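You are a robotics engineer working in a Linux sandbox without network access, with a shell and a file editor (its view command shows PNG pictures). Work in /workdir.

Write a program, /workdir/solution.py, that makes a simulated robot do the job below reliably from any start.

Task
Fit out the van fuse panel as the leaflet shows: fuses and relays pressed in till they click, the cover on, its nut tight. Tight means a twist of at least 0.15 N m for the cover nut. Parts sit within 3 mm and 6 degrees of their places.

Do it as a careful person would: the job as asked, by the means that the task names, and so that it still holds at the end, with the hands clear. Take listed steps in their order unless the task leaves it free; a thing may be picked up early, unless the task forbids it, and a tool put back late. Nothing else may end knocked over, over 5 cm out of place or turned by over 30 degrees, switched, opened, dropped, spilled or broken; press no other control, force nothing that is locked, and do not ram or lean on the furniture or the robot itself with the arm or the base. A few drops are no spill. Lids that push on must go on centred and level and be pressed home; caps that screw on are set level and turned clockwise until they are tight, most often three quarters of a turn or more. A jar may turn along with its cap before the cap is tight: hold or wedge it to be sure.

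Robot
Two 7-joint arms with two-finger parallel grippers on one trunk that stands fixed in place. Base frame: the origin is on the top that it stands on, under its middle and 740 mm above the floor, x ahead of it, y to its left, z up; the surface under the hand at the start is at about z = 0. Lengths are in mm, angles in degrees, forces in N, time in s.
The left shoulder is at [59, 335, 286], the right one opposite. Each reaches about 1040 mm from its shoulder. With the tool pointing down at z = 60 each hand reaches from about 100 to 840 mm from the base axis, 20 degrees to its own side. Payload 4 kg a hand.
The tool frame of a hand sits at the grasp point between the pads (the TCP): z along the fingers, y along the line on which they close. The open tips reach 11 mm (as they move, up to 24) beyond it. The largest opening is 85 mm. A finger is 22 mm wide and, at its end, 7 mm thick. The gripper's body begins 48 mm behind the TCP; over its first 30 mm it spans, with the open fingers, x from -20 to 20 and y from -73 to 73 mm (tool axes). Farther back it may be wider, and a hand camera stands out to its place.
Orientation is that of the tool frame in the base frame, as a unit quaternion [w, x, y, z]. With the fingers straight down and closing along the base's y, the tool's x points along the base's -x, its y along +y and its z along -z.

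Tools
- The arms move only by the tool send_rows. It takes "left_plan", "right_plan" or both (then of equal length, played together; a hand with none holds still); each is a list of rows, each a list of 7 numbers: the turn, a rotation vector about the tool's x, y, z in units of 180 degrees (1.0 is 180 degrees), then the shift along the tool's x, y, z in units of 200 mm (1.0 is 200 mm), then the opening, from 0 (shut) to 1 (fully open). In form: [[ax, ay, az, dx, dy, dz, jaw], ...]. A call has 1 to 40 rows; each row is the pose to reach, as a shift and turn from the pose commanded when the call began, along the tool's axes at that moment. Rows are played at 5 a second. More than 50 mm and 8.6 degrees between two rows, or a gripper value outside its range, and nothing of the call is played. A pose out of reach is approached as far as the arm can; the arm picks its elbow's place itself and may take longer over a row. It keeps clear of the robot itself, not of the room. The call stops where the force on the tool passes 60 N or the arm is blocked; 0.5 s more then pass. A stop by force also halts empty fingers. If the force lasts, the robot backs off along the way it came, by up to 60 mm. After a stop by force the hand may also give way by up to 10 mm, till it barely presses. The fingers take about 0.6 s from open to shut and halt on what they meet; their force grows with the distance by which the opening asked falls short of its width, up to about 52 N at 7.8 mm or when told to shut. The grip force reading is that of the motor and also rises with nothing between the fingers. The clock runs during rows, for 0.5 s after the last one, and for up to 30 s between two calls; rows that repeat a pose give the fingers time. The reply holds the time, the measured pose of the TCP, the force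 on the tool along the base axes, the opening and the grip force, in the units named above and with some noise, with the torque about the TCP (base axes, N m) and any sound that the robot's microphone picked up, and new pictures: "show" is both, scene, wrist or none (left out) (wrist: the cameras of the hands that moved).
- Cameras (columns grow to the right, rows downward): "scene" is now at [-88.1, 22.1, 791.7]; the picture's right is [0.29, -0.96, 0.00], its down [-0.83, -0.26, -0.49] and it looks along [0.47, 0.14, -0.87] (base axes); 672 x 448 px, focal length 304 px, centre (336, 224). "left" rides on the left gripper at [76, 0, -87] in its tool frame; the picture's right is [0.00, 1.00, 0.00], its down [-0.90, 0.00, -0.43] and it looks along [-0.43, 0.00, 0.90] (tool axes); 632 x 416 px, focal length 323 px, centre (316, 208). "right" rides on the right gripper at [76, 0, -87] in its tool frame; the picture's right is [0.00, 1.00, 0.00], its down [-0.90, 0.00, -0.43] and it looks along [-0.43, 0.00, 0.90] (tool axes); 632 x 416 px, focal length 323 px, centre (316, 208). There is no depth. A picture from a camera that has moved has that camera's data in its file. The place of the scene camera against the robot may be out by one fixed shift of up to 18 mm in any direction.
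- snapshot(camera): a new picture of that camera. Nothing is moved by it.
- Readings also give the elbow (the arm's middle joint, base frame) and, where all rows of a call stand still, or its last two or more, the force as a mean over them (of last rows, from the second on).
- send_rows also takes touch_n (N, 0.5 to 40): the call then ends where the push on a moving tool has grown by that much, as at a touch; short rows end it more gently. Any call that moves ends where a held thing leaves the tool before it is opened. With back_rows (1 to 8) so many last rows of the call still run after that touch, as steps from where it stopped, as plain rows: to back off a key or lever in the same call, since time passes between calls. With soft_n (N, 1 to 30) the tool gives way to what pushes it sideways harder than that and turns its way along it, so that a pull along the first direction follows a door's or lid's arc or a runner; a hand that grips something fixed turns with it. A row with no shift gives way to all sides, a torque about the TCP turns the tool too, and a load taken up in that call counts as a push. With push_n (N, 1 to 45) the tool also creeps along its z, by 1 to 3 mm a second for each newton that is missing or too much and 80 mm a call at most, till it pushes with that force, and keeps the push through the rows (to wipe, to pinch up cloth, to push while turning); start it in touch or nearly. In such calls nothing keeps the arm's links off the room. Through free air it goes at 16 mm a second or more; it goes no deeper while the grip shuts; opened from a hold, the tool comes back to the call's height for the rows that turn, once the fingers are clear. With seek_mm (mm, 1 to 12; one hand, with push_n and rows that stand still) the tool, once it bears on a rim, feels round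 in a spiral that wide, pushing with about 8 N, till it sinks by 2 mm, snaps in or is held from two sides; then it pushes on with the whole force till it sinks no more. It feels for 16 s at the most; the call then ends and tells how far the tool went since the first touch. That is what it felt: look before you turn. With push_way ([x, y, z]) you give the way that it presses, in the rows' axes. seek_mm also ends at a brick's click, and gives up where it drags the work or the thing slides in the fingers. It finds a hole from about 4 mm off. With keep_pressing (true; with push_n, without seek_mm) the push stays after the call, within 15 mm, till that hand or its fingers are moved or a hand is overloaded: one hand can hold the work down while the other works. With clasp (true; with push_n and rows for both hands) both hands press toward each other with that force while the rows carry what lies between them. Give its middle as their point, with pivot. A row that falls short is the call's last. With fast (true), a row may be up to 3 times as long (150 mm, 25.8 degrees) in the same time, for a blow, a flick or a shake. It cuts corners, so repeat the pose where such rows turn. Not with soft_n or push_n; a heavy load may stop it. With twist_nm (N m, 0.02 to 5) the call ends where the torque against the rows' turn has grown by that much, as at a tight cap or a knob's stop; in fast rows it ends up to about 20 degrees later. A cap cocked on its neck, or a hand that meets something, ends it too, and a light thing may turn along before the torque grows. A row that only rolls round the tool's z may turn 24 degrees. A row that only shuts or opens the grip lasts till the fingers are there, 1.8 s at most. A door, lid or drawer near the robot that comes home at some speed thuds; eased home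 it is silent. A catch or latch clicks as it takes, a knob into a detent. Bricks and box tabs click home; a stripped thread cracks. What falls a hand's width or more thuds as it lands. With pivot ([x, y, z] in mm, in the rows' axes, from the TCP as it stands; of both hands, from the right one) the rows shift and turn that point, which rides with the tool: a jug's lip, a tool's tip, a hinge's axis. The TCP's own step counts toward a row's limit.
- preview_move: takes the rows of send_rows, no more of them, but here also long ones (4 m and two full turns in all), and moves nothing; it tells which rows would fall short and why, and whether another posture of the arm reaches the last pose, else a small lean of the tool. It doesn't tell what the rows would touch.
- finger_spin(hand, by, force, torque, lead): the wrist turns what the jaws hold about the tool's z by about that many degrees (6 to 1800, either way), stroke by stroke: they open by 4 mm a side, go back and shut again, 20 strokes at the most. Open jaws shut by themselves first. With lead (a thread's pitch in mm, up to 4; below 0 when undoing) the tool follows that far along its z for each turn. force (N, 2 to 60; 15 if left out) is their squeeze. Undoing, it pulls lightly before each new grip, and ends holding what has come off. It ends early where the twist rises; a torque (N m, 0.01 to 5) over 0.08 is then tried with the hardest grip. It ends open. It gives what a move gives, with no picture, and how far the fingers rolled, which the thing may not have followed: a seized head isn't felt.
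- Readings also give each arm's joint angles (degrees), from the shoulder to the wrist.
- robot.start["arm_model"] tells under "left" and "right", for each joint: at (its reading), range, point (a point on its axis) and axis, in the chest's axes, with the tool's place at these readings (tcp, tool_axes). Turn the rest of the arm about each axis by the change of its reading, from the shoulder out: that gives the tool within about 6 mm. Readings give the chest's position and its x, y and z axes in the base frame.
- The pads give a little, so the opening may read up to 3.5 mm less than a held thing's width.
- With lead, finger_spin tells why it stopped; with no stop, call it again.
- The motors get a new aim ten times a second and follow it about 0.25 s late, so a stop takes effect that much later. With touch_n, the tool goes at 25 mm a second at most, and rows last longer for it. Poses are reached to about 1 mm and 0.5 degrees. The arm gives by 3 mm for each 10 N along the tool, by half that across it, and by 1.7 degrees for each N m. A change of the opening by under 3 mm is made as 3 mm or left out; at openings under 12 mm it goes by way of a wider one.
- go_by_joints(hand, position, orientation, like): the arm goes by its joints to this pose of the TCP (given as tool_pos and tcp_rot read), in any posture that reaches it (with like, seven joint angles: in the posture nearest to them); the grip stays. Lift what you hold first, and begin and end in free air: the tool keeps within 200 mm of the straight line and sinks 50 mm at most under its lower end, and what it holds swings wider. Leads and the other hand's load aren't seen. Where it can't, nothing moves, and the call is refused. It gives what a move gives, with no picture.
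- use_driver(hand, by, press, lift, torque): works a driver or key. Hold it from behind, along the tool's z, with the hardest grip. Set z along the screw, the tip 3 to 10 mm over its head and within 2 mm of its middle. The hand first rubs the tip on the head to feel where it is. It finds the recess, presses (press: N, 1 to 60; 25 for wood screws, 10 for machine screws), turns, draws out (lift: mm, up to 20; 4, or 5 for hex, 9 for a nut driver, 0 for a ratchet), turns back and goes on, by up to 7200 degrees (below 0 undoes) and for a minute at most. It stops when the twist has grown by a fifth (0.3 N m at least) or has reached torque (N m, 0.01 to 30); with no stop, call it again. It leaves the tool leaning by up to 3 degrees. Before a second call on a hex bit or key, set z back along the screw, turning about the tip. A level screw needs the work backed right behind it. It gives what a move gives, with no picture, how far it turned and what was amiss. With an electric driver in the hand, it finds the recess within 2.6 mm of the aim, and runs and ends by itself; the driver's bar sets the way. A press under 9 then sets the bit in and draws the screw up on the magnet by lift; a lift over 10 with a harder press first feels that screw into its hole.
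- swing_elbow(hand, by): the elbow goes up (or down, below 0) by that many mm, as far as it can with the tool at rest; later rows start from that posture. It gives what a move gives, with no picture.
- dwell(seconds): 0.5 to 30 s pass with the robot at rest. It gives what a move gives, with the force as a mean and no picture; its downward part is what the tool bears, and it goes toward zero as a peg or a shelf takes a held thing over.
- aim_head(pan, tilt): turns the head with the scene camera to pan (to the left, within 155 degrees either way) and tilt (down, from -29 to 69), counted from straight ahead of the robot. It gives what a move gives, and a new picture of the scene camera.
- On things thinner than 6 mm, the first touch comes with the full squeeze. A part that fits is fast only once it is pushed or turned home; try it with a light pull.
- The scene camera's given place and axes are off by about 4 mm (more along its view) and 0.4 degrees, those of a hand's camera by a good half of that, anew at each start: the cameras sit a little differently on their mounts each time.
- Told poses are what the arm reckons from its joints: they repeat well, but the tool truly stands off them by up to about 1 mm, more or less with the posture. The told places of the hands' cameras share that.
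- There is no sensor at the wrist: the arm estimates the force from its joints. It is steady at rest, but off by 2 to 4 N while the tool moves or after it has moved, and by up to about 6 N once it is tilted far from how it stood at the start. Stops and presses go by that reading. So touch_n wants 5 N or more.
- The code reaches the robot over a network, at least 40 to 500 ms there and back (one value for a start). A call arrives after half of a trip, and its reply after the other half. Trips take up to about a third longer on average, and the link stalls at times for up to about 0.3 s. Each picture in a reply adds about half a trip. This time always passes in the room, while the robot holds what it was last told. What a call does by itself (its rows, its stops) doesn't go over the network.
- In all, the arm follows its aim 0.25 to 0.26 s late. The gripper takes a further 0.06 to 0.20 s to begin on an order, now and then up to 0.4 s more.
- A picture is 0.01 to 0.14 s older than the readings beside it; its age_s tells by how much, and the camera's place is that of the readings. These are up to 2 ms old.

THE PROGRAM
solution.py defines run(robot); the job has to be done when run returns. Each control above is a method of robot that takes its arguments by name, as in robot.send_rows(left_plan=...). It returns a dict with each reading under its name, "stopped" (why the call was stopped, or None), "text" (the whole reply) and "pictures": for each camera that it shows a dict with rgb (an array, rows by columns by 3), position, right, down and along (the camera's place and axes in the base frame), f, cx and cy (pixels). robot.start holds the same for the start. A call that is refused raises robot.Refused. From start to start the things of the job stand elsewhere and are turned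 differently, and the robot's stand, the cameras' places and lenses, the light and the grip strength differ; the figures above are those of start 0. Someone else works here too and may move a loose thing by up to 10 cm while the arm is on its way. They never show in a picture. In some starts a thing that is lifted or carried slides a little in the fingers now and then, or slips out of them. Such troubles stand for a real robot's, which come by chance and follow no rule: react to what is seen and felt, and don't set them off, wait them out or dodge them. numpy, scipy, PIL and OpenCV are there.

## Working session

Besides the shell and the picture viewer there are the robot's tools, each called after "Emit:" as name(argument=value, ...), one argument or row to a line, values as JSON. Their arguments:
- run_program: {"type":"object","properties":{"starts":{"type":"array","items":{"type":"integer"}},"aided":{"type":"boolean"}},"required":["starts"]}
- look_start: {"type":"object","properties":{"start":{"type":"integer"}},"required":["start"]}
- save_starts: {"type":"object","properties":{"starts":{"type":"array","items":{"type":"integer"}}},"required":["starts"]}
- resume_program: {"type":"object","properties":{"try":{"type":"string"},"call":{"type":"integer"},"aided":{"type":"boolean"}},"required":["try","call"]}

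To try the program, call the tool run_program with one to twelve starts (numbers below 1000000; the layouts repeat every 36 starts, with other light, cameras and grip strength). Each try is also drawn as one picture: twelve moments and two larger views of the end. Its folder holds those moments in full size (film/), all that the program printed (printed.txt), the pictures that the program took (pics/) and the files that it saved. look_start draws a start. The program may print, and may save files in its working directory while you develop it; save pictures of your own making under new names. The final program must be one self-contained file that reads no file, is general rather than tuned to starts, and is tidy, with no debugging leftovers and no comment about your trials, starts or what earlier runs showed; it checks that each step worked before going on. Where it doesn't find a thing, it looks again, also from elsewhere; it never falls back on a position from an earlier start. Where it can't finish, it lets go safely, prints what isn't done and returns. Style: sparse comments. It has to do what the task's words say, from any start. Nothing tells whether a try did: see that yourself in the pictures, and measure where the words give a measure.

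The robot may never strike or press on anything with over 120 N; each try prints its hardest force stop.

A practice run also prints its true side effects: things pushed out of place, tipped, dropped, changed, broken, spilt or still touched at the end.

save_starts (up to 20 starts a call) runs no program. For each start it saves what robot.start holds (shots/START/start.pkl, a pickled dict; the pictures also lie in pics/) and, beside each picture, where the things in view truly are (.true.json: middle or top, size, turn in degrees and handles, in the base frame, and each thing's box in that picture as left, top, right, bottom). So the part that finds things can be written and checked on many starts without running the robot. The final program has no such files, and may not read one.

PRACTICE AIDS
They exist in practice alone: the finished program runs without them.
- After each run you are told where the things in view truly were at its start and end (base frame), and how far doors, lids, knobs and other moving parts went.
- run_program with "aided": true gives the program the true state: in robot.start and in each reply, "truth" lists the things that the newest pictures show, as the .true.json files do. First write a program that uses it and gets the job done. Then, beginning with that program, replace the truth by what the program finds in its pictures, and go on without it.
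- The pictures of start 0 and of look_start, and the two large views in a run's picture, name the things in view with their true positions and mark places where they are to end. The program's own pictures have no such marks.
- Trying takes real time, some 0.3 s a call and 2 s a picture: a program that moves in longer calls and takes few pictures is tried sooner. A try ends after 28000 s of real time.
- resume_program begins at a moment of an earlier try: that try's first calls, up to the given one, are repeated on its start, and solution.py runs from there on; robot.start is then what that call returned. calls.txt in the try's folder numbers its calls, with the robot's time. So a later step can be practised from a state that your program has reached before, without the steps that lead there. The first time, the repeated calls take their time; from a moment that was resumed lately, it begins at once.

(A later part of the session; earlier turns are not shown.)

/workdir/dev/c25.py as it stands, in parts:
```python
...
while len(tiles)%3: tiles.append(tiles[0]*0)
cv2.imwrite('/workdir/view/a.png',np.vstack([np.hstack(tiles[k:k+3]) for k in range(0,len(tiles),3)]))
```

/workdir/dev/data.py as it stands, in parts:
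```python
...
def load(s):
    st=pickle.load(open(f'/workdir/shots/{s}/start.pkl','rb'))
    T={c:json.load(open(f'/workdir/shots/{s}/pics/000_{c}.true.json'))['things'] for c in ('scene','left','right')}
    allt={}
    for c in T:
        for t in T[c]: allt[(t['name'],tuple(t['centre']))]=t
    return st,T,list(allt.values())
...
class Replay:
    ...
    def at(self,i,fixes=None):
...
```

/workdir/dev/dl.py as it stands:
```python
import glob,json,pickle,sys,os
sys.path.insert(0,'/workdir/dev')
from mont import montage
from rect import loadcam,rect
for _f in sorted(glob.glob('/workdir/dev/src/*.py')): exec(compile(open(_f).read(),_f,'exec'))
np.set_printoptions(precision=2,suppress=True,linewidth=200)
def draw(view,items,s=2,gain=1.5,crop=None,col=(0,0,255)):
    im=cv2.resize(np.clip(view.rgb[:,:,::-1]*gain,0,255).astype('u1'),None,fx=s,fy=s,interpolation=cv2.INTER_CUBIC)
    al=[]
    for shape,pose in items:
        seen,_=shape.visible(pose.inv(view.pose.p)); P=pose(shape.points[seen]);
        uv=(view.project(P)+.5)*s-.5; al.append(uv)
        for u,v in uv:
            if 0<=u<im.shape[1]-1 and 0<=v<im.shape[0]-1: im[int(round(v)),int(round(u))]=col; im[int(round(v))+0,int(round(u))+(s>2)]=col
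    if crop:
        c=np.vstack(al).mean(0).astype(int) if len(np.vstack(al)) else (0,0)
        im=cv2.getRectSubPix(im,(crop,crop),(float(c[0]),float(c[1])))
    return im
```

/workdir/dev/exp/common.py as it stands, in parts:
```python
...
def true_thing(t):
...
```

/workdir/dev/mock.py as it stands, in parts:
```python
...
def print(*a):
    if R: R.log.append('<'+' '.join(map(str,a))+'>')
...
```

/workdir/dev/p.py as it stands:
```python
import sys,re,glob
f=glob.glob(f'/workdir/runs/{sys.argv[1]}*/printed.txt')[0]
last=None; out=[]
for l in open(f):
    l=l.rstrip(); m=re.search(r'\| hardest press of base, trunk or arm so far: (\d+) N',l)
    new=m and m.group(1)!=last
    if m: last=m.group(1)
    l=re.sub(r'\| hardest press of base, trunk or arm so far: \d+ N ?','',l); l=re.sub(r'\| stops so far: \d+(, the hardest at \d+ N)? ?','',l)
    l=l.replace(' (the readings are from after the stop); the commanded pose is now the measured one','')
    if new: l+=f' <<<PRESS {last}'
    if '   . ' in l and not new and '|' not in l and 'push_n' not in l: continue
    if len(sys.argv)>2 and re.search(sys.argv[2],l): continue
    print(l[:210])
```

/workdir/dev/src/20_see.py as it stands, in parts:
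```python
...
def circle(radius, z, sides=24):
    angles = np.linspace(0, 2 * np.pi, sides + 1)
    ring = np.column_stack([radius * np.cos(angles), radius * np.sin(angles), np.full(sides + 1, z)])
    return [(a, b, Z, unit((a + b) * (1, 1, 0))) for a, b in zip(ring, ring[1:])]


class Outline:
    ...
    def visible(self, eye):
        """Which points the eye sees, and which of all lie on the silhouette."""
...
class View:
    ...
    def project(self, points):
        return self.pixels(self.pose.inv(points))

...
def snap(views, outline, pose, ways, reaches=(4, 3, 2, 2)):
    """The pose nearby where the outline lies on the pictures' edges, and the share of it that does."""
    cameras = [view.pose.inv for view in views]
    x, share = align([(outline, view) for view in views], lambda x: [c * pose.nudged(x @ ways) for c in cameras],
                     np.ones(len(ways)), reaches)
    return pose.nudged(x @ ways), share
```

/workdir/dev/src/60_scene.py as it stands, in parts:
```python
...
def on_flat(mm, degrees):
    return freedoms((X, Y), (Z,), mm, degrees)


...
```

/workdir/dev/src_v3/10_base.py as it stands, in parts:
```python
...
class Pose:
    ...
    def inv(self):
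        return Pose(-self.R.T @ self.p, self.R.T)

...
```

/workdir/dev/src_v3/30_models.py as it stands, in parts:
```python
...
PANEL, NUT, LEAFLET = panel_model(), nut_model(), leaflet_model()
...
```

Emit:
run_program(
  starts=[1,22,31,25,35,5],
  aided=true,
)

```text
start 1: the program ran to its end; ended at 1106 s after 392 calls; force stops 0; side effects: none; picture: runs/032_start1/film.png
truly, at the start (base frame, mm): fuse cover middle [329.0, -279.0, 18.0], turned -91.0 degrees; yellow fuse middle [327.0, -82.0, 5.0], turned -147.0 degrees; green fuse middle [316.0, 183.0, 5.0], turned 134.0 degrees; orange fuse middle [294.0, 277.0, 5.0], turned 33.0 degrees; red fuse middle [348.0, -1.0, 5.0], turned 127.0 degrees; blue fuse middle [237.0, 192.0, 5.0], turned 70.0 degrees; plug-in relay middle [265.0, -191.0, 18.0], turned 1.0 degrees; plug-in relay middle [250.0, -368.0, 14.0], turned 32.0 degrees; cover nut middle [75.0, 254.0, 7.0], turned -40.0 degrees; leaflet middle [536.0, -124.0, 133.0], turned -99.0 degrees; brown fuse middle [160.0, 200.0, 20.0], turned -90.0 degrees; fuse holder middle [160.0, 200.0, 8.0], turned -90.0 degrees; relay holder middle [160.0, -410.0, 8.0], turned -90.0 degrees
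truly, at the end (base frame, mm): fuse cover middle [195.0, -151.0, 44.0], turned -90.0 degrees; yellow fuse middle [195.0, -78.0, 34.0], turned 90.0 degrees; green fuse middle [195.0, -102.0, 34.0], turned 90.0 degrees; yellow fuse middle [195.0, -126.0, 34.0], turned -90.0 degrees; orange fuse middle [195.0, -174.0, 34.0], turned 90.0 degrees; red fuse middle [195.0, -198.0, 34.0], turned 90.0 degrees; blue fuse middle [195.0, -222.0, 34.0], turned 90.0 degrees; plug-in relay middle [195.0, -38.0, 38.0], turned -90.0 degrees; plug-in relay middle [194.0, -262.0, 37.0], turned 90.0 degrees; cover nut middle [195.0, -150.0, 69.0], turned 146.0 degrees; relay holder middle [160.0, -410.0, 8.0], turned -90.0 degrees; leaflet middle [536.0, -124.0, 133.0], turned -99.0 degrees
d [ 1.02 -0.52  0.  ] yaw 79.9
[333 825s]    width 24.8
[333 825s] insert right
[336 834s] panel_in [0.64 1.12 0.  ] -0.04
[338 839s]    . send_rows right {'touch_n': 7} p [ 191.1 -143.5   95.8] F [-0.1  1.8  0.5] w 24.8 | stopped in row 13 (right hand): touch
[341 844s]    done
[341 844s] tighten
[341 844s] park right
[346 863s] panel_in [-1.31 -1.33 -0.  ] 0.19
[350 876s]    . finger_spin left {} p [ 194.3 -150.3   94.7] F [-1.3  0.   0.7] w 37.6 | fingers rolled: 150.0 | strokes: 2
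[352 891s]    . finger_spin left {} p [ 194.4 -150.9   94.5] F [-1.1  0.8 -0.4] w 37.6 | fingers rolled: 150.0 | strokes: 2
[354 905s]    . finger_spin left {} p [ 194.7 -150.9   93.7] F [-2.3  0.4  1.6] w 37.6 | fingers rolled: 150.0 | strokes: 2
[356 920s]    . finger_spin left {} p [ 194.5 -150.7   93.8] F [-0.1 -0.1  0. ] w 37.6 | fingers rolled: 150.0 | strokes: 2
[358 934s]    . finger_spin left {} p [ 194.6 -151.    92.8] F [-1.6 -0.1  0.1] w 37.6 | fingers rolled: 150.0 | strokes: 2
[360 948s]    . finger_spin left {} p [ 194.6 -150.4   91.9] F [-2.2  0.9 -0.6] w 37.6 | fingers rolled: 150.0 | strokes: 2
[362 963s]    . finger_spin left {} p [ 194.9 -151.    92.1] F [-1.8  1.5  0. ] w 37.6 | fingers rolled: 150.0 | strokes: 2
[364 978s]    . finger_spin left {} p [ 195.3 -151.2   91.4] F [-1.8  0.1  0.9] w 37.6 | fingers rolled: 150.0 | strokes: 2
[366 992s]    . finger_spin left {} p [ 194.5 -150.7   90.9] F [-1.6  0.5 -0.6] w 37.6 | fingers rolled: 150.0 | strokes: 2
[368 1007s]    . finger_spin left {} p [ 194.7 -151.1   90.8] F [-0.5 -0.6 -1. ] w 37.6 | fingers rolled: 150.0 | strokes: 2
[370 1021s]    . finger_spin left {} p [ 195.3 -151.1   89.7] F [-1.1 -0.3  1.8] w 37.6 | fingers rolled: 150.0 | strokes: 2
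[372 1036s]    . finger_spin left {} p [ 194.8 -150.9   90.3] F [-1.1  0.4 -0.1] w 37.6 | fingers rolled: 150.0 | strokes: 2
[374 1050s]    . finger_spin left {} p [ 194.6 -150.7   89.9] F [-1.5 -0.8 -0.5] w 37.6 | fingers rolled: 150.0 | strokes: 2
[376 1065s]    . finger_spin left {} p [ 194.9 -150.8   89.5] F [-0.6  0.5 -0.5] w 37.6 | fingers rolled: 150.0 | strokes: 2
[378 1085s]    . finger_spin left {} p [ 193.8 -150.1   89.7] F [-0.5  1.7 -0.1] w 37.2 | fingers rolled: 42.0 | strokes: 2 | stopped: the twist at the wrist rose to the torque asked for
[382 1092s]    . send_rows left {'touch_n': 8} p [ 193.1 -149.1  101.8] F [-1.5  1.8 -0.1] w 0.0 | stopped in row 11 (left hand): touch
[383 1094s] park left
[388 1105s] park right
The panel is fitted out.

start 22: the program ran to its end; ended at 1574 s after 620 calls; force stops 0; side effects: none; picture: runs/032_start22/film.png
truly, at the start (base frame, mm): fuse cover middle [357.0, -332.0, 18.0], turned -88.0 degrees; yellow fuse middle [131.0, -59.0, 17.0], turned 105.0 degrees; green fuse middle [332.0, 56.0, 5.0], turned -30.0 degrees; yellow fuse middle [310.0, 117.0, 5.0], turned -42.0 degrees; orange fuse middle [362.0, -137.0, 5.0], turned -12.0 degrees; red fuse middle [291.0, 279.0, 5.0], turned -56.0 degrees; blue fuse middle [225.0, -35.0, 5.0], turned -135.0 degrees; plug-in relay middle [-23.0, -448.0, 14.0], turned -179.0 degrees; plug-in relay middle [61.0, -577.0, 14.0], turned 66.0 degrees; cover nut middle [238.0, 60.0, 7.0], turned 159.0 degrees; leaflet middle [572.0, -319.0, 133.0], turned -88.0 degrees
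truly, at the end (base frame, mm): fuse cover middle [195.0, -249.0, 44.0], turned -90.0 degrees; yellow fuse middle [195.0, -226.0, 34.0], turned 90.0 degrees; green fuse middle [195.0, -202.0, 34.0], turned 90.0 degrees; yellow fuse middle [195.0, -178.0, 34.0], turned 90.0 degrees; orange fuse middle [195.0, -274.0, 34.0], turned 90.0 degrees; red fuse middle [195.0, -298.0, 34.0], turned 90.0 degrees; blue fuse middle [194.0, -322.0, 34.0], turned -90.0 degrees; plug-in relay middle [195.0, -363.0, 38.0], turned 90.0 degrees; plug-in relay middle [196.0, -139.0, 38.0], turned -90.0 degrees; cover nut middle [195.0, -250.0, 69.0], turned -151.0 degrees; relay holder middle [160.0, -510.0, 8.0], turned -90.0 degrees
3
[547 1265s]    width 56.3
[547 1265s] insert left
[549 1267s] panel_in [0. 0. 0.] 0.0
[554 1279s]    done
[554 1279s] === FIT nut 0
[556 1283s] grasp nut left cost 11 tilt 15 open 39 sharp 1.58 fit 0.69 up [0. 0. 1.] [238.09  60.8    7.  ] d [0.09 0.8  0.  ] yaw -87.0
[560 1294s]    width 24.9
[560 1294s] insert left
[560 1294s] park right
[563 1301s] panel_in [0.3  0.04 0.  ] 0.04
[568 1311s]    done
[568 1311s] tighten
[568 1311s] park right
[574 1324s] panel_in [0.09 0.16 0.  ] 0.07
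[578 1338s]    . finger_spin left {} p [ 194.2 -250.3   95.6] F [-0.9 -3.1  1.6] w 37.2 | fingers rolled: 150.0 | strokes: 2
[580 1352s]    . finger_spin left {} p [ 194.4 -250.1   95.1] F [-1.6 -3.3  0.7] w 37.2 | fingers rolled: 150.0 | strokes: 2
[582 1367s]    . finger_spin left {} p [ 194.8 -250.    94.8] F [-0.8 -1.5  1.2] w 36.1 | fingers rolled: 150.0 | strokes: 2
[584 1382s]    . finger_spin left {} p [ 194.7 -250.1   94.5] F [-1.4 -1.8  0.3] w 36.1 | fingers rolled: 150.0 | strokes: 2
[586 1396s]    . finger_spin left {} p [ 194.  -250.3   93.8] F [-1.4 -1.6  1.2] w 36.1 | fingers rolled: 150.0 | strokes: 2
[588 1411s]    . finger_spin left {} p [ 195.1 -250.    93.4] F [-3.2 -2.8  1.4] w 36.1 | fingers rolled: 150.0 | strokes: 2
[590 1426s]    . finger_spin left {} p [ 194.6 -250.    93. ] F [-1.2 -2.5  0.5] w 36.1 | fingers rolled: 150.0 | strokes: 2
[592 1440s]    . finger_spin left {} p [ 194.4 -250.1   93. ] F [-1.6 -2.5  0.3] w 36.1 | fingers rolled: 150.0 | strokes: 2
[594 1455s]    . finger_spin left {} p [ 194.7 -250.2   92.3] F [-1.  -1.2  0.6] w 36.1 | fingers rolled: 150.0 | strokes: 2
[596 1470s]    . finger_spin left {} p [ 194.8 -250.    91.2] F [-0.6 -2.6  1.6] w 36.1 | fingers rolled: 150.0 | strokes: 2
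[598 1485s]    . finger_spin left {} p [ 194.6 -250.    92. ] F [-1.6 -2.5  0.1] w 36.1 | fingers rolled: 150.0 | strokes: 2
[600 1499s]    . finger_spin left {} p [ 194.5 -250.2   91.3] F [-1.2 -2.2  1.6] w 36.1 | fingers rolled: 150.0 | strokes: 2
[602 1514s]    . finger_spin left {} p [ 194.9 -249.8   90.4] F [-0.9 -1.8  1.8] w 36.1 | fingers rolled: 150.0 | strokes: 2
[604 1528s]    . finger_spin left {} p [ 194.8 -249.8   90.7] F [-0.5 -2.6  2.2] w 36.1 | fingers rolled: 150.0 | strokes: 2
[606 1548s]    . finger_spin left {} p [ 194.8 -249.6   90.7] F [-2.5 -1.3  0.2] w 36.4 | fingers rolled: 70.0 | strokes: 3 | stopped: the twist at the wrist rose to the torque asked for
[611 1558s] park left
[617 1573s] park right
The panel is fitted out.

start 31: the program ran to its end; ended at 977 s after 361 calls; force stops 0; side effects: none; picture: runs/032_start31/film.png
truly, at the start (base frame, mm): fuse cover middle [378.0, -443.0, 18.0], turned -89.0 degrees; yellow fuse middle [292.0, -34.0, 5.0], turned 92.0 degrees; green fuse middle [52.0, 180.0, 5.0], turned -130.0 degrees; yellow fuse middle [150.0, 265.0, 5.0], turned -153.0 degrees; orange fuse middle [60.0, 145.0, 5.0], turned -57.0 degrees; red fuse middle [365.0, 168.0, 5.0], turned 111.0 degrees; blue fuse middle [296.0, 123.0, 5.0], turned 14.0 degrees; plug-in relay middle [28.0, -570.0, 14.0], turned -8.0 degrees; plug-in relay middle [285.0, -448.0, 14.0], turned 51.0 degrees; cover nut middle [121.0, -261.0, 7.0], turned -86.0 degrees; leaflet middle [649.0, -185.0, 133.0], turned -91.0 degrees; relay holder middle [210.0, -510.0, 8.0], turned -90.0 degrees
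truly, at the end (base frame, mm): fuse cover middle [246.0, -251.0, 44.0], turned 90.0 degrees; yellow fuse middle [245.0, -178.0, 34.0], turned 90.0 degrees; green fuse middle [245.0, -202.0, 34.0], turned 90.0 degrees; yellow fuse middle [245.0, -226.0, 34.0], turned -90.0 degrees; orange fuse middle [245.0, -274.0, 34.0], turned 90.0 degrees; red fuse middle [245.0, -298.0, 34.0], turned -90.0 degrees; blue fuse middle [245.0, -322.0, 34.0], turned -90.0 degrees; plug-in relay middle [244.0, -362.0, 37.0], turned -90.0 degrees; plug-in relay middle [245.0, -138.0, 37.0], turned -90.0 degrees; cover nut middle [118.0, -288.0, 7.0], turned -58.0 degrees; leaflet middle [649.0, -185.0, 133.0], turned -91.0 degrees; relay holder middle [210.0, -510.0, 8.0], turned -90.0 degrees
.12  1.65] yaw 38.5
[333 887s] park right
[336 896s] grasp nut left cost 78 tilt 16 open 39 sharp 1.69 fit 0.69 up [-0.3 -0.  -1. ] [ 120.69 -261.12    8.65] d [-0.31 -0.12  1.65] yaw 38.5
the nut wasn't where the fingers went; trying again
[341 908s] park right
[344 912s] STUDY nut [ 109.72 -292.12    7.  ]
[344 912s] look_at [ 109.72 -292.12    7.  ]
[349 923s] look_at [ 109.72 -292.12    7.  ]
[352 928s] look_at [ 109.72 -292.12    7.  ]
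[352 928s] park right
[356 939s]        nut [ 116.96 -286.65   10.99] up [ 0.28 -0.01  0.96] sharp 1.72 fit 0.63 studied True d [-1.04  1.35  3.99] yaw 21.7
there is no way to take the nut; trying again
there is no way to take the nut; trying again
there is no way to take the nut; trying again
there is no way to take the nut; trying again
there is no way to take the nut; trying again
there is no way to take the nut; trying again
there is no way to take the nut; trying again
there is no way to take the nut; trying again
there is no way to take the nut; trying again
there is no way to take the nut; trying again
there is no way to take the nut; trying again
there is no way to take the nut; trying again
there is no way to take the nut; trying again
there is no way to take the nut; trying again
there is no way to take the nut; trying again
there is no way to take the nut; trying again
there is no way to take the nut; trying again
there is no way to take the nut; trying again
there is no way to take the nut; trying again
there is no way to take the nut; trying again
there is no way to take the nut; trying again
there is no way to take the nut; trying again
there is no way to take the nut; trying again
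there is no way to take the nut; trying again
there is no way to take the nut; trying again
there is no way to take the nut; trying again
there is no way to take the nut; trying again
there is no way to take the nut; trying again
there is no way to take the nut; trying again
there is no way to take the nut; trying again
there is no way to take the nut; trying again
there is no way to take the nut; trying again
there is no way to take the nut; trying again
there is no way to take the nut; trying again
there is no way to take the nut; trying again
there is no way to take the nut; trying again
there is no way to take the nut; trying again
there is no way to take the nut; trying again
there is no way to take the nut; trying again
the nut couldn't be fitted
[356 939s] park left
[359 976s] park right
Not done: nut, tightening the nut

start 25: the program ran to its end; ended at 1098 s after 364 calls; force stops 1, the hardest at 61 N; side effects: none; picture: runs/032_start25/film.png
truly, at the start (base frame, mm): fuse cover middle [378.0, 128.0, 18.0], turned 44.0 degrees; green fuse middle [629.0, 358.0, 5.0], turned 139.0 degrees; yellow fuse middle [383.0, 459.0, 5.0], turned 60.0 degrees; orange fuse middle [344.0, 568.0, 5.0], turned 63.0 degrees; red fuse middle [547.0, 389.0, 5.0], turned 65.0 degrees; blue fuse middle [330.0, 418.0, 5.0], turned 89.0 degrees; plug-in relay middle [53.0, 201.0, 14.0], turned -47.0 degrees; plug-in relay middle [209.0, 100.0, 18.0], turned -129.0 degrees; cover nut middle [549.0, 205.0, 7.0], turned 109.0 degrees; brown fuse middle [537.0, 523.0, 20.0], turned -135.0 degrees; fuse holder middle [537.0, 523.0, 8.0], turned -135.0 degrees; leaflet middle [633.0, 4.0, 133.0], turned -138.0 degrees; relay holder middle [106.0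, 92.0, 8.0], turned -135.0 degrees
truly, at the end (base frame, mm): fuse cover middle [315.0, 251.0, 44.0], turned 45.0 degrees; yellow fuse middle [332.0, 268.0, 34.0], turned -135.0 degrees; green fuse middle [348.0, 285.0, 34.0], turned 45.0 degrees; yellow fuse middle [365.0, 302.0, 34.0], turned -135.0 degrees; orange fuse middle [297.0, 234.0, 34.0], turned -135.0 degrees; red fuse middle [280.0, 217.0, 34.0], turned 45.0 degrees; blue fuse middle [263.0, 200.0, 34.0], turned -135.0 degrees; plug-in relay middle [236.0, 171.0, 37.0], turned -135.0 degrees; plug-in relay middle [395.0, 330.0, 37.0], turned -135.0 degrees; cover nut middle [315.0, 251.0, 69.0], turned 77.0 degrees; brown fuse middle [537.0, 523.0, 20.0], turned -135.0 degrees; fuse holder middle [537.0, 523.0, 8.0], turned -135.0 degrees
 N | fingers rolled: 150.0 | strokes: 2
[347 1015s]    . send_rows right {} p [314.7 250.6  91.4] F [-0.7  0.5 -0.2] w 37.4 | stops so far: 1, the hardest at 61 N
[348 1024s]    . finger_spin right {} p [314.6 251.6  91. ] F [-0.8 -0.6 -0.6] w 37.4 | stops so far: 1, the hardest at 61 N | fingers rolled: 150.0 | strokes: 2
[349 1030s]    . send_rows right {} p [314.4 250.9  91.4] F [-1.  -0.2 -0.7] w 37.4 | stops so far: 1, the hardest at 61 N
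[350 1039s]    . finger_spin right {} p [314.6 251.4  91. ] F [-1.8 -0.7 -0.4] w 37.4 | stops so far: 1, the hardest at 61 N | fingers rolled: 150.0 | strokes: 2
[351 1045s]    . send_rows right {} p [313.8 251.   90.5] F [-1.6  0.7  0.6] w 37.4 | stops so far: 1, the hardest at 61 N
[352 1054s]    . finger_spin right {} p [314.5 251.5  90.3] F [-1.3 -0.5  0. ] w 37.4 | stops so far: 1, the hardest at 61 N | fingers rolled: 150.0 | strokes: 2
[353 1060s]    . send_rows right {} p [315.  251.1  91.5] F [-0.9 -0.6  0.2] w 37.4 | stops so far: 1, the hardest at 61 N
[354 1076s]    . finger_spin right {} p [314.6 251.1  91.5] F [ 0.1 -0.8 -0.3] w 37.1 | stops so far: 1, the hardest at 61 N | fingers rolled: 91.0 | strokes: 3 | stopped: the twist at the wrist rose to the torque asked for
[355 1077s]    . send_rows right {} p [314.6 251.1  91.5] F [ 0.1 -0.8 -0.3] w 40.2 | stops so far: 1, the hardest at 61 N
[356 1078s]    . send_rows right {} p [314.1 251.4 116.6] F [-1.2 -1.1 -1.5] w 40.2 | stops so far: 1, the hardest at 61 N
[357 1080s]    . send_rows right {} p [313.4 250.7 118.2] F [-1.4 -0.9 -1. ] w 0.0 | stops so far: 1, the hardest at 61 N
[358 1083s]    . send_rows right {'touch_n': 8} p [314.2 250.9 101.9] F [-1.8 -1.9  3.7] w 0.0 | stops so far: 1, the hardest at 61 N
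[359 1085s]    . send_rows right {} p [313.8 250.8 159.8] F [-1.1  0.4 -0.8] w 0.0 | stops so far: 1, the hardest at 61 N
[359 1085s] park left
[360 1086s]    . go_by_joints left {} p [299.9 649.7 259.9] F [-0.2  1.  -1.4] w 32.9 | stops so far: 1, the hardest at 61 N
[360 1086s] park right
[361 1092s]    . go_by_joints right {} p [297.5 -58.6 483.4] F [-0.6  0.   0.2] w 0.0 | stops so far: 1, the hardest at 61 N
[362 1095s]    . go_by_joints right {} p [   1.7 -108.   531.4] F [-0.2  0.7  1.6] w 0.0 | stops so far: 1, the hardest at 61 N
the right arm took another posture
[362 1095s] park right
[363 1098s]    . go_by_joints right {} p [-150.2 -300.6  400.2] F [-0.3 -0.1 -0.5] w 0.0 | stops so far: 1, the hardest at 61 N
The panel is fitted out.

start 35: the program ran to its end; ended at 1188 s after 435 calls; force stops 0; side effects: none; picture: runs/032_start35/film.png
truly, at the start (base frame, mm): fuse cover middle [327.0, -243.0, 18.0], turned -90.0 degrees; yellow fuse middle [-33.0, -107.0, 5.0], turned -104.0 degrees; green fuse middle [15.0, 165.0, 5.0], turned 6.0 degrees; yellow fuse middle [73.0, 226.0, 5.0], turned 162.0 degrees; orange fuse middle [236.0, 8.0, 5.0], turned 164.0 degrees; red fuse middle [303.0, -56.0, 5.0], turned -171.0 degrees; blue fuse middle [243.0, 69.0, 5.0], turned -149.0 degrees; plug-in relay middle [283.0, -452.0, 14.0], turned 35.0 degrees; plug-in relay middle [221.0, -427.0, 14.0], turned -127.0 degrees; cover nut middle [-48.0, 155.0, 7.0], turned -25.0 degrees; leaflet middle [527.0, -41.0, 133.0], turned -76.0 degrees
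truly, at the end (base frame, mm): fuse cover middle [195.0, -200.0, 44.0], turned -90.0 degrees; yellow fuse middle [195.0, -128.0, 34.0], turned 90.0 degrees; green fuse middle [195.0, -152.0, 34.0], turned 90.0 degrees; yellow fuse middle [195.0, -176.0, 34.0], turned 90.0 degrees; orange fuse middle [195.0, -224.0, 34.0], turned 90.0 degrees; red fuse middle [195.0, -248.0, 34.0], turned 90.0 degrees; blue fuse middle [195.0, -272.0, 34.0], turned 90.0 degrees; plug-in relay middle [195.0, -88.0, 37.0], turned -90.0 degrees; plug-in relay middle [196.0, -312.0, 37.0], turned 90.0 degrees; cover nut middle [195.0, -200.0, 69.0], turned -88.0 degrees; relay holder middle [160.0, -460.0, 8.0], turned -90.0 degrees
01.1  100.6] F [0.  1.2 1.2] w 23.9 | stopped in row 13 (left hand): touch
[384 930s]    . send_rows left {'push_n': 8} p [ 190.1 -200.9   97.1] F [-1.1  2.5  7.8] w 23.9 | 
[385 933s]    . send_rows left {'push_n': 3} p [ 190.2 -200.8   97.1] F [0.  0.8 2.5] w 23.9 | 
[388 938s]    done
[388 938s] tighten
[388 938s] park right
[391 943s] panel_in [ 0.25  0.67 -0.  ] 0.02
[395 958s]    . finger_spin left {} p [ 195.1 -200.8   96.1] F [-1.4  0.6  1.1] w 35.9 | fingers rolled: 150.0 | strokes: 2
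[397 973s]    . finger_spin left {} p [ 194.8 -201.5   95.7] F [-1.   0.2  1.5] w 35.9 | fingers rolled: 150.0 | strokes: 2
[399 987s]    . finger_spin left {} p [ 195.3 -201.    94.7] F [-0.2  0.6  1.5] w 35.9 | fingers rolled: 150.0 | strokes: 2
[401 1002s]    . finger_spin left {} p [ 195.3 -200.9   94.7] F [-0.6  0.4  1.3] w 35.9 | fingers rolled: 150.0 | strokes: 2
[403 1017s]    . finger_spin left {} p [ 195.3 -200.9   93.9] F [0.2 1.  0.5] w 35.9 | fingers rolled: 150.0 | strokes: 2
[405 1032s]    . finger_spin left {} p [ 195.  -201.3   93.9] F [0.7 1.  1.3] w 35.9 | fingers rolled: 150.0 | strokes: 2
[407 1047s]    . finger_spin left {} p [ 195.  -200.9   93. ] F [1.1 0.7 0.7] w 35.9 | fingers rolled: 150.0 | strokes: 2
[409 1061s]    . finger_spin left {} p [ 195.4 -200.8   93.3] F [-0.2  0.9 -0.6] w 35.9 | fingers rolled: 150.0 | strokes: 2
[411 1076s]    . finger_spin left {} p [ 195.1 -200.6   92.1] F [-0.7  0.6  0.4] w 35.9 | fingers rolled: 150.0 | strokes: 2
[413 1091s]    . finger_spin left {} p [ 195.3 -200.6   92.6] F [-0.3  0.2  0.3] w 35.9 | fingers rolled: 150.0 | strokes: 2
[415 1106s]    . finger_spin left {} p [ 195.2 -200.9   91.6] F [-0.6  0.5  0.5] w 35.9 | fingers rolled: 150.0 | strokes: 2
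[417 1120s]    . finger_spin left {} p [ 195.  -200.6   91.3] F [-1.3 -0.1  0.5] w 35.9 | fingers rolled: 150.0 | strokes: 2
[419 1135s]    . finger_spin left {} p [ 194.7 -201.5   91.2] F [-0.1  1.   0. ] w 35.9 | fingers rolled: 150.0 | strokes: 2
[421 1150s]    . finger_spin left {} p [ 195.  -200.9   90.8] F [0.5 1.6 0.3] w 35.9 | fingers rolled: 150.0 | strokes: 2
[423 1170s]    . finger_spin left {} p [ 195.1 -200.3   90.9] F [0.2 0.1 1.1] w 35.9 | fingers rolled: 69.0 | strokes: 3 | stopped: the twist at the wrist rose to the torque asked for
[427 1178s]    . send_rows left {'touch_n': 8} p [ 196.3 -201.   102.1] F [-0.1  1.6  2.7] w 0.0 | stopped in row 11 (left hand): touch
[428 1180s] park left
[431 1187s] park right
The panel is fitted out.

start 5: the program ran to its end; ended at 1668 s after 563 calls; force stops 0; side effects: none; picture: runs/032_start5/film.png
truly, at the start (base frame, mm): fuse cover middle [298.0, -140.0, 18.0], turned 15.0 degrees; yellow fuse middle [832.0, 162.0, 5.0], turned 116.0 degrees; green fuse middle [761.0, -40.0, 5.0], turned -18.0 degrees; yellow fuse middle [567.0, 195.0, 5.0], turned -165.0 degrees; orange fuse middle [390.0, 286.0, 5.0], turned 162.0 degrees; red fuse middle [256.0, 198.0, 5.0], turned -33.0 degrees; blue fuse middle [547.0, -34.0, 5.0], turned -20.0 degrees; plug-in relay middle [76.0, -115.0, 14.0], turned 96.0 degrees; plug-in relay middle [2.0, 235.0, 14.0], turned 96.0 degrees; cover nut middle [613.0, -75.0, 7.0], turned 89.0 degrees; leaflet middle [412.0, -344.0, 133.0], turned 180.0 degrees; brown fuse middle [650.0, 90.0, 20.0], turned -180.0 degrees; fuse holder middle [650.0, 90.0, 8.0], turned -180.0 degrees
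truly, at the end (base frame, mm): fuse cover middle [298.0, -140.0, 18.0], turned 15.0 degrees; yellow fuse middle [324.0, 55.0, 34.0], turned -180.0 degrees; green fuse middle [348.0, 55.0, 34.0], turned -180.0 degrees; yellow fuse middle [372.0, 55.0, 34.0], turned -180.0 degrees; orange fuse middle [276.0, 55.0, 34.0], turned -180.0 degrees; red fuse middle [252.0, 55.0, 34.0], turned 0.0 degrees; blue fuse middle [228.0, 55.0, 34.0], turned -180.0 degrees; plug-in relay middle [412.0, 54.0, 37.0], turned 0.0 degrees; plug-in relay middle [513.0, -74.0, 14.0], turned -25.0 degrees; cover nut middle [613.0, -75.0, 7.0], turned 89.0 degrees; leaflet middle [412.0, -344.0, 133.0], turned 180.0 degrees; relay holder middle [40.0, 90.0, 8.0], turned -180.0 degrees
 tool went since the first touch: [-2.2, 5.9, 0.0]
[507 1512s]    . send_rows right {'push_n': 3} p [411.   60.7 104.9] F [-0.6 -0.8  2.5] w 28.1 | 
the relay didn't go home; trying again
[508 1515s] PUT_DOWN right
[515 1530s] park right
[518 1537s] grasp relay left cost 30 tilt 0 open 42 sharp 1.52 fit 0.97 up [1. 0. 0.] [386.76 214.52  14.  ] d [-2.7  -2.81  0.  ] yaw -48.6
[522 1548s]    width 28.1
[522 1548s] hand_over left
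[532 1573s]    width 28.1
[532 1573s] insert right
[532 1573s] park left
[535 1581s] panel_in [0.64 0.46 0.  ] -0.32
[537 1586s]    . send_rows right {'touch_n': 7} p [412.1  54.6 104.2] F [ 0.  -0.3  0.5] w 28.1 | stopped in row 4 (right hand): touch
[538 1588s]    . send_rows right {'push_n': 21} p [412.4  55.  104.2] F [-3.1 -3.9 20.4] w 28.1 | 
[539 1606s]    . send_rows right {'push_n': 21, 'seek_mm': 4.0} p [412.5  54.9 104.1] F [ 2.9 -0.4  8.3] w 28.1 | the right tool went since the first touch: [0.3, -0.3, 0.0]
[540 1608s]    . send_rows right {'push_n': 3} p [410.9  54.9 104. ] F [2.8 0.  3.1] w 28.1 | 
the relay didn't go home; trying again
[541 1610s] insert right
[543 1612s] panel_in [0.14 1.3  0.  ] -0.22
[545 1617s]    . send_rows right {'touch_n': 7} p [412.4  54.6 100.4] F [-0.3 -1.4  2. ] w 28.1 | stopped in row 3 (right hand): touch
[546 1620s]    . send_rows right {'push_n': 21} p [412.6  54.9 100.4] F [-3.  -2.8 20.6] w 28.1 | 
[547 1636s]    . send_rows right {'push_n': 21, 'seek_mm': 5.5} p [406.4  55.9 100.3] F [-1.5 -3.7  9.9] w 28.1 | the right tool went since the first touch: [-6.5, 0.9, 0.0]
[548 1639s]    . send_rows right {'push_n': 3} p [406.2  56.4 100.3] F [ 0.3 -1.7  3.3] w 28.1 | 
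the relay didn't go home; trying again
the relay couldn't be fitted
[549 1641s] park left
[550 1642s] PUT_DOWN right
[551 1648s] REFUSED go_by_joints was refused: it found no way there; nothing moved {'position': array([455.4, -42.7,  98.6]), 'like': array([ 82.8,  46.8,  30.9, 107.2,  39.7,  37.7, -33.8])} [array([-16.5,  16.3,   0.8,  96.3,  -0.1,  67.6, 107.2]), array([ 80.2,  46.4,  42.7,  96.5,  90.2, -15.6,  19.9])]
[551 1648s] REFUSED go_by_joints was refused: it found no way there; nothing moved {'position': array([534.3, 112.9, 139.4]), 'like': array([ 81.5,  46.6,  36.8, 101.9,  64.9,  11.1,  -6.9])} [array([-16.5,  16.3,   0.8,  96.3,  -0.1,  67.6, 107.2]), array([ 80.2,  46.4,  42.7,  96.5,  90.2, -15.6,  19.9])]
[559 1665s] park right
Not done: relay at -112 mm, relay at 112 mm, cover, nut, tightening the nut
```

```bash
cd /workdir/dev; python3 p.py 032_start31 'panel_in|width|done|insert|park|look_at|no way' | grep -A30 'FIT nut' | cut -c1-200; python3 p.py 032_start31 'panel_in|width|done|insert|park|look_at|no way' | grep -e 'nut' | head -2 | cut -c1-200; echo; python3 p.py 032_start5 'panel_in|width|done|insert|park|look_at|no way|push_n' | grep -A45 'FIT relay' | cut -c1-200
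```

```text
[320 850s] === FIT nut 0
[325 862s] STUDY nut [ 120.48 -262.92    7.  ]
[333 887s]        nut [ 120.69 -261.12    8.65] up [-0.27 -0.03 -0.96] sharp 1.69 fit 0.69 studied True d [-0.31 -0.12  1.65] yaw 38.5
[336 896s] grasp nut left cost 78 tilt 16 open 39 sharp 1.69 fit 0.69 up [-0.3 -0.  -1. ] [ 120.69 -261.12    8.65] d [-0.31 -0.12  1.65] yaw 38.5
the nut wasn't where the fingers went; trying again
[344 912s] STUDY nut [ 109.72 -292.12    7.  ]
[356 939s]        nut [ 116.96 -286.65   10.99] up [ 0.28 -0.01  0.96] sharp 1.72 fit 0.63 studied True d [-1.04  1.35  3.99] yaw 21.7
the nut couldn't be fitted
[30 68s]        nut [ 121.86 -260.25    7.  ] up [0. 0. 1.] sharp 1.12 fit 0.74 d [0.86 0.75 0.  ] yaw 3.5
[320 850s] === FIT nut 0

[220 552s] === FIT relay -112
[228 574s] grasp relay left cost 31 tilt 0 open 50 sharp 1.60 fit 0.96 up [1. 0. 0.] [  75.65 -119.46   14.  ] d [-0.93  1.01  0.  ] yaw 0.4
[232 585s] hand_over left
[248 626s]    . send_rows right {} p [412.8  54.8  92.5] F [ 0.3  0.3 -1.4] w 0.0 | stopped in row 7 (right hand): the held thing left the tool; the commanded pose is now the measured one
the relay has slipped; trying again
[249 629s] LOSE right
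[252 631s]        panel [300.1   55.2    0.35] up [-0. -0.  1.] sharp 0.33 fit 0.88 no truth
[252 631s]        leaflet [ 404.64 -347.      0.  ] up [0. 0. 1.] sharp 0.28 fit 0.77 d [-7.36 -3.    0.  ] yaw 2.4
[252 631s]        fuse holder [649.45  90.41   0.  ] up [0. 0. 1.] sharp 0.60 fit 0.63 no truth
[252 631s]        relay holder [40.5  88.99  0.  ] up [0. 0. 1.] sharp 0.83 fit 0.69 d [ 0.5  -1.01  0.  ] yaw 0.4
[252 631s]        cover [ 298.52 -139.53    0.  ] up [0. 0. 1.] sharp 0.32 fit 0.91 d [0.52 0.47 0.  ] yaw -0.2
[252 631s]        nut [612.89 -75.4    7.  ] up [0. 0. 1.] sharp 1.54 fit 0.84 d [-0.11 -0.4   0.  ] yaw 63.5
[252 631s]        relay [ -0.24 229.6   14.  ] up [1. 0. 0.] sharp 0.69 fit 0.60 d [-2.81  0.07  0.  ] yaw -0.7
[258 644s] grasp relay right cost 50 tilt 15 open 50 sharp 1.58 fit 1.00 up [1. 0. 0.] [  3.01 230.    14.  ] d [0.44 0.47 0.  ] yaw 0.8
[262 655s] hand_over right
[274 686s]    . send_rows left {} p [411.1  53.  104.4] F [-4.2  3.9 27.5] w 28.1 | heard: snap
[275 687s]    . send_rows left {'touch_n': 7} p [410.8  53.8 104.1] F [-1.8  0.   0.2] w 28.1 | stopped in row 3 (left hand): touch
the relay didn't go home; trying again
[283 719s]    . send_rows left {'touch_n': 7} p [411.1  55.  104. ] F [-0.3  0.3 -0.4] w 28.1 | stopped in row 3 (left hand): touch
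the relay didn't go home; trying again
[291 758s]    . send_rows left {'touch_n': 7} p [412.9  55.5 100.7] F [-2.  -0.8  1. ] w 28.1 | stopped in row 3 (left hand): touch
the relay didn't go home; trying again
[295 782s] PUT_DOWN left
[304 802s] grasp relay left cost 33 tilt 0 open 42 sharp 1.45 fit 0.94 up [1. 0. 0.] [387.99 199.82  14.  ] d [-0.62 -0.92  0.  ] yaw 0.6
[308 814s] hand_over left
[322 853s]    . send_rows right {'touch_n': 7} p [412.6  55.9 105. ] F [-1.3 -0.1  1.3] w 28.1 | stopped in row 3 (right hand): touch
the relay didn't go home; trying again
[330 892s]    . send_rows right {'touch_n': 7} p [412.2  55.2 105. ] F [-0.8 -0.2  0.3] w 28.1 | stopped in row 4 (right hand): touch
the relay didn't go home; trying again
[338 924s]    . send_rows right {'touch_n': 7} p [412.1  55.4 104.8] F [0.1 0.  0.8] w 28.1 | stopped in row 3 (right hand): touch
the relay didn't go home; trying again
[342 948s] PUT_DOWN right
[355 984s] grasp relay left cost 45 tilt 0 open 42 sharp 1.46 fit 0.95 up [1. 0. 0.] [491.12 -77.42  14.  ] d [-10.55   6.5    0.  ] yaw 179.9
[359 995s] hand_over left
[374 1038s] gauge right w 28.1 | true shift [ 1.41 -0.68  2.24] down [ 0. -0.  1.]
[376 1043s]    . send_rows right {'touch_n': 7} p [412.8  55.7 106.3] F [-1.4  0.2  1.6] w 28.1 | stopped in row 3 (right hand): touch
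the relay didn't go home; trying again
[382 1070s] gauge right w 28.1 | true shift [ 1.6  -0.29  2.24] down [ 0. -0.  1.]
[384 1075s]    . send_rows right {'touch_n': 7} p [412.9  54.7 106.1] F [-1.3  0.   0.3] w 28.1 | stopped in row 4 (right hand): touch
the relay didn't go home; trying again
[392 1114s]    . send_rows right {'touch_n': 7} p [412.1  54.8 106. ] F [-1.3  0.6 -0.6] w 28.1 | stopped in row 3 (right hand): touch
the relay didn't go home; trying again
[396 1139s] PUT_DOWN right
[408 1174s] grasp relay left cost 23 tilt 0 open 50 sharp 1.58 fit 0.90 up [1. 0. 0.] [380.25 204.39  14.  ] d [-1.75  0.89  0.  ] yaw 0.2
[412 1184s]    . send_rows left {} p [379.8 210.5 108.3] F [-0.1 -1.5 -2. ] w 0.0 | stopped in row 8 (left hand): the held thing left the tool; the commanded pose is now the measured one
[413 1186s] LOSE left
```

```bash
cd /workdir/dev; export OMP_NUM_THREADS=1 OPENBLAS_NUM_THREADS=1; cat > c28.py <<'EOF'
from data import *
tiles=[]
for run,lo,hi in eval(sys.argv[1]):
    R=Replay(run)
    for i,r in enumerate(R.rec):
        if lo<=r['n']<=hi and r['arm']:
            v=R.at(i); T=[true_thing(x) for x in v.truth if x['name']=='cover nut']
            if not T: continue
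            pose,share=snap([v],NUT.outline,T[0].pose,on_flat(1.5,0.1)); t=T[0]
            s=6; im=cv2.resize(np.clip(v.rgb[:,:,::-1]*1.3,0,255).astype('u1'),None,fx=s,fy=s,interpolation=cv2.INTER_CUBIC)
            o=t.model.outline; seen=o.visible(pose.inv(v.pose.p))[0]
            for u in (v.project(pose(o.points[seen]))+.5)*s-.5: cv2.circle(im,(int(u[0]*16),int(u[1]*16)),18,(255,0,255),-1,cv2.LINE_AA,4)
            c=(v.project(pose.p)*s).astype(int); im=cv2.copyMakeBorder(im,300,300,300,300,0)[c[1]+300-160:c[1]+300+160,c[0]+300-160:c[0]+300+160]
            cv2.putText(im,f'{run} {r["n"]} {share:.2f}',(3,14),0,0.5,(255,255,255)); tiles.append(im)
tiles=tiles[:12]
while len(tiles)%4: tiles.append(tiles[0]*0)
cv2.imwrite('/workdir/view/a.png',np.vstack([np.hstack(tiles[k:k+4]) for k in range(0,len(tiles),4)]))
EOF
python3 c28.py "[('032_start31',321,356),('031_start28',328,332),('031_start0',323,324)]"
```

```text
(no output)
```

View /workdir/view/a.png

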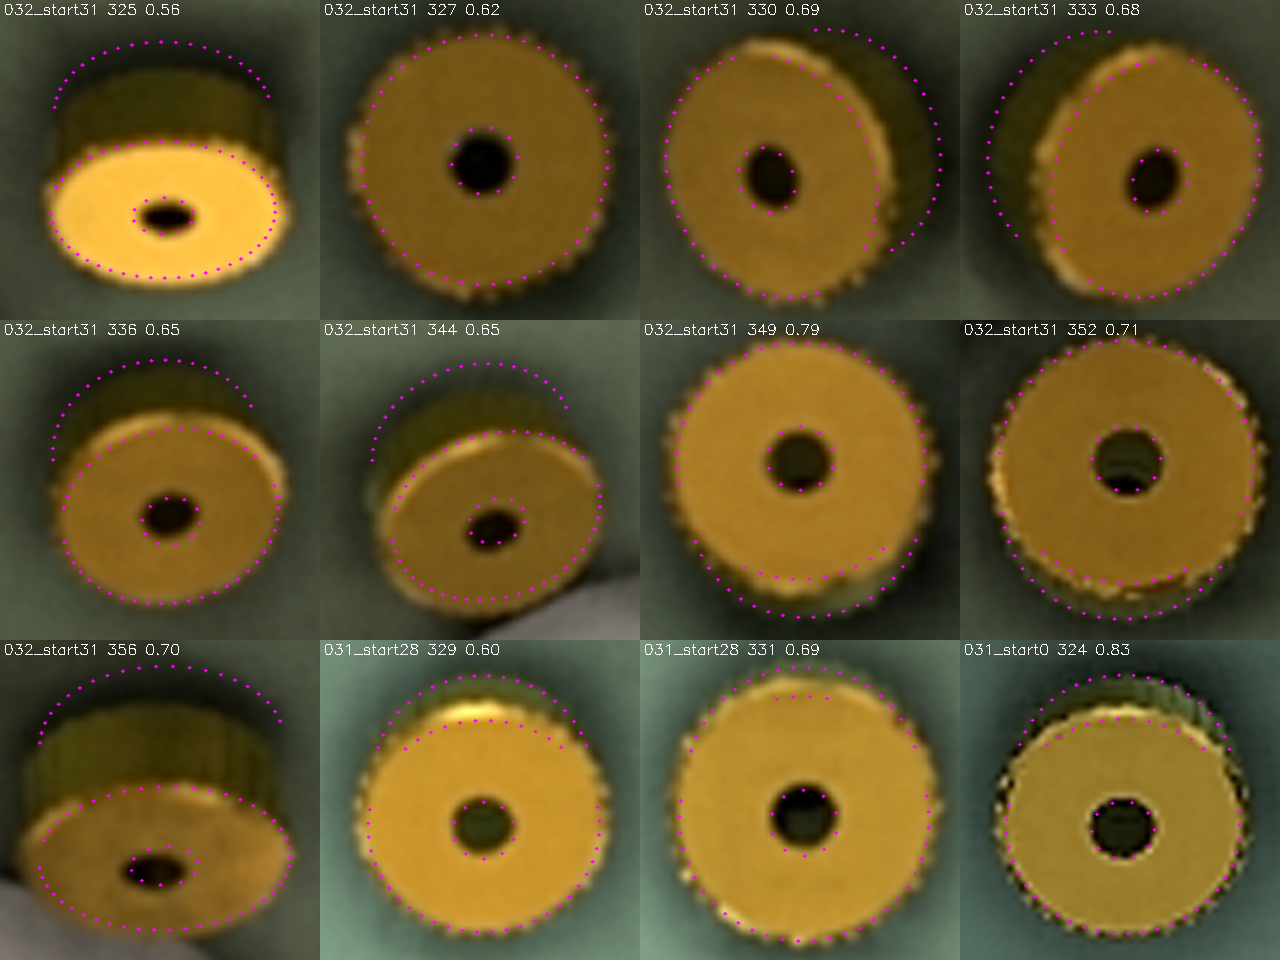

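```bash
cd /workdir/dev; export OMP_NUM_THREADS=1 OPENBLAS_NUM_THREADS=1; python3 - <<'EOF'
from data import *
print([(s,t['tilt']) for s in range(36) for t in load(s)[2] if t['name']=='cover nut' and t['tilt']!=0],[t for t in load(22)[2] if t['name']=='cover nut'])
for run in ('021_start22','032_start22'):
    R=Replay(run); last=None
    for r in R.rec:
        for t in r['truth']:
            if t['name']=='cover nut' and (t['centre'],t['tilt'])!=last: last=(t['centre'],t['tilt']); print(run,r['n'],last,t['foot_top_z'])
EOF
python3 c28.py "[('021_start22',490,510),('032_start22',555,575),('032_start35',379,391)]"
```

```text
[] [{'name': 'cover nut', 'centre': [238.0, 60.0, 7.0], 'size': [25.0, 25.0, 14.0], 'yaw': 159.0, 'tilt': 0, 'foot_top_z': [0.0, 14.0]}]
021_start22 0 ([238.0, 60.0, 7.0], 0) [0.0, 14.0]
021_start22 492 ([178.0, -47.0, 7.0], 180) [0.0, 14.0]
021_start22 501 ([193.0, -251.0, 155.0], 179) [148.0, 162.0]
021_start22 512 ([195.0, -250.0, 69.0], 180) [62.0, 76.0]
032_start22 0 ([238.0, 60.0, 7.0], 0) [0.0, 14.0]
032_start22 563 ([195.0, -250.0, 155.0], 0) [148.0, 162.0]
032_start22 574 ([195.0, -250.0, 75.0], 0) [68.0, 82.0]
```

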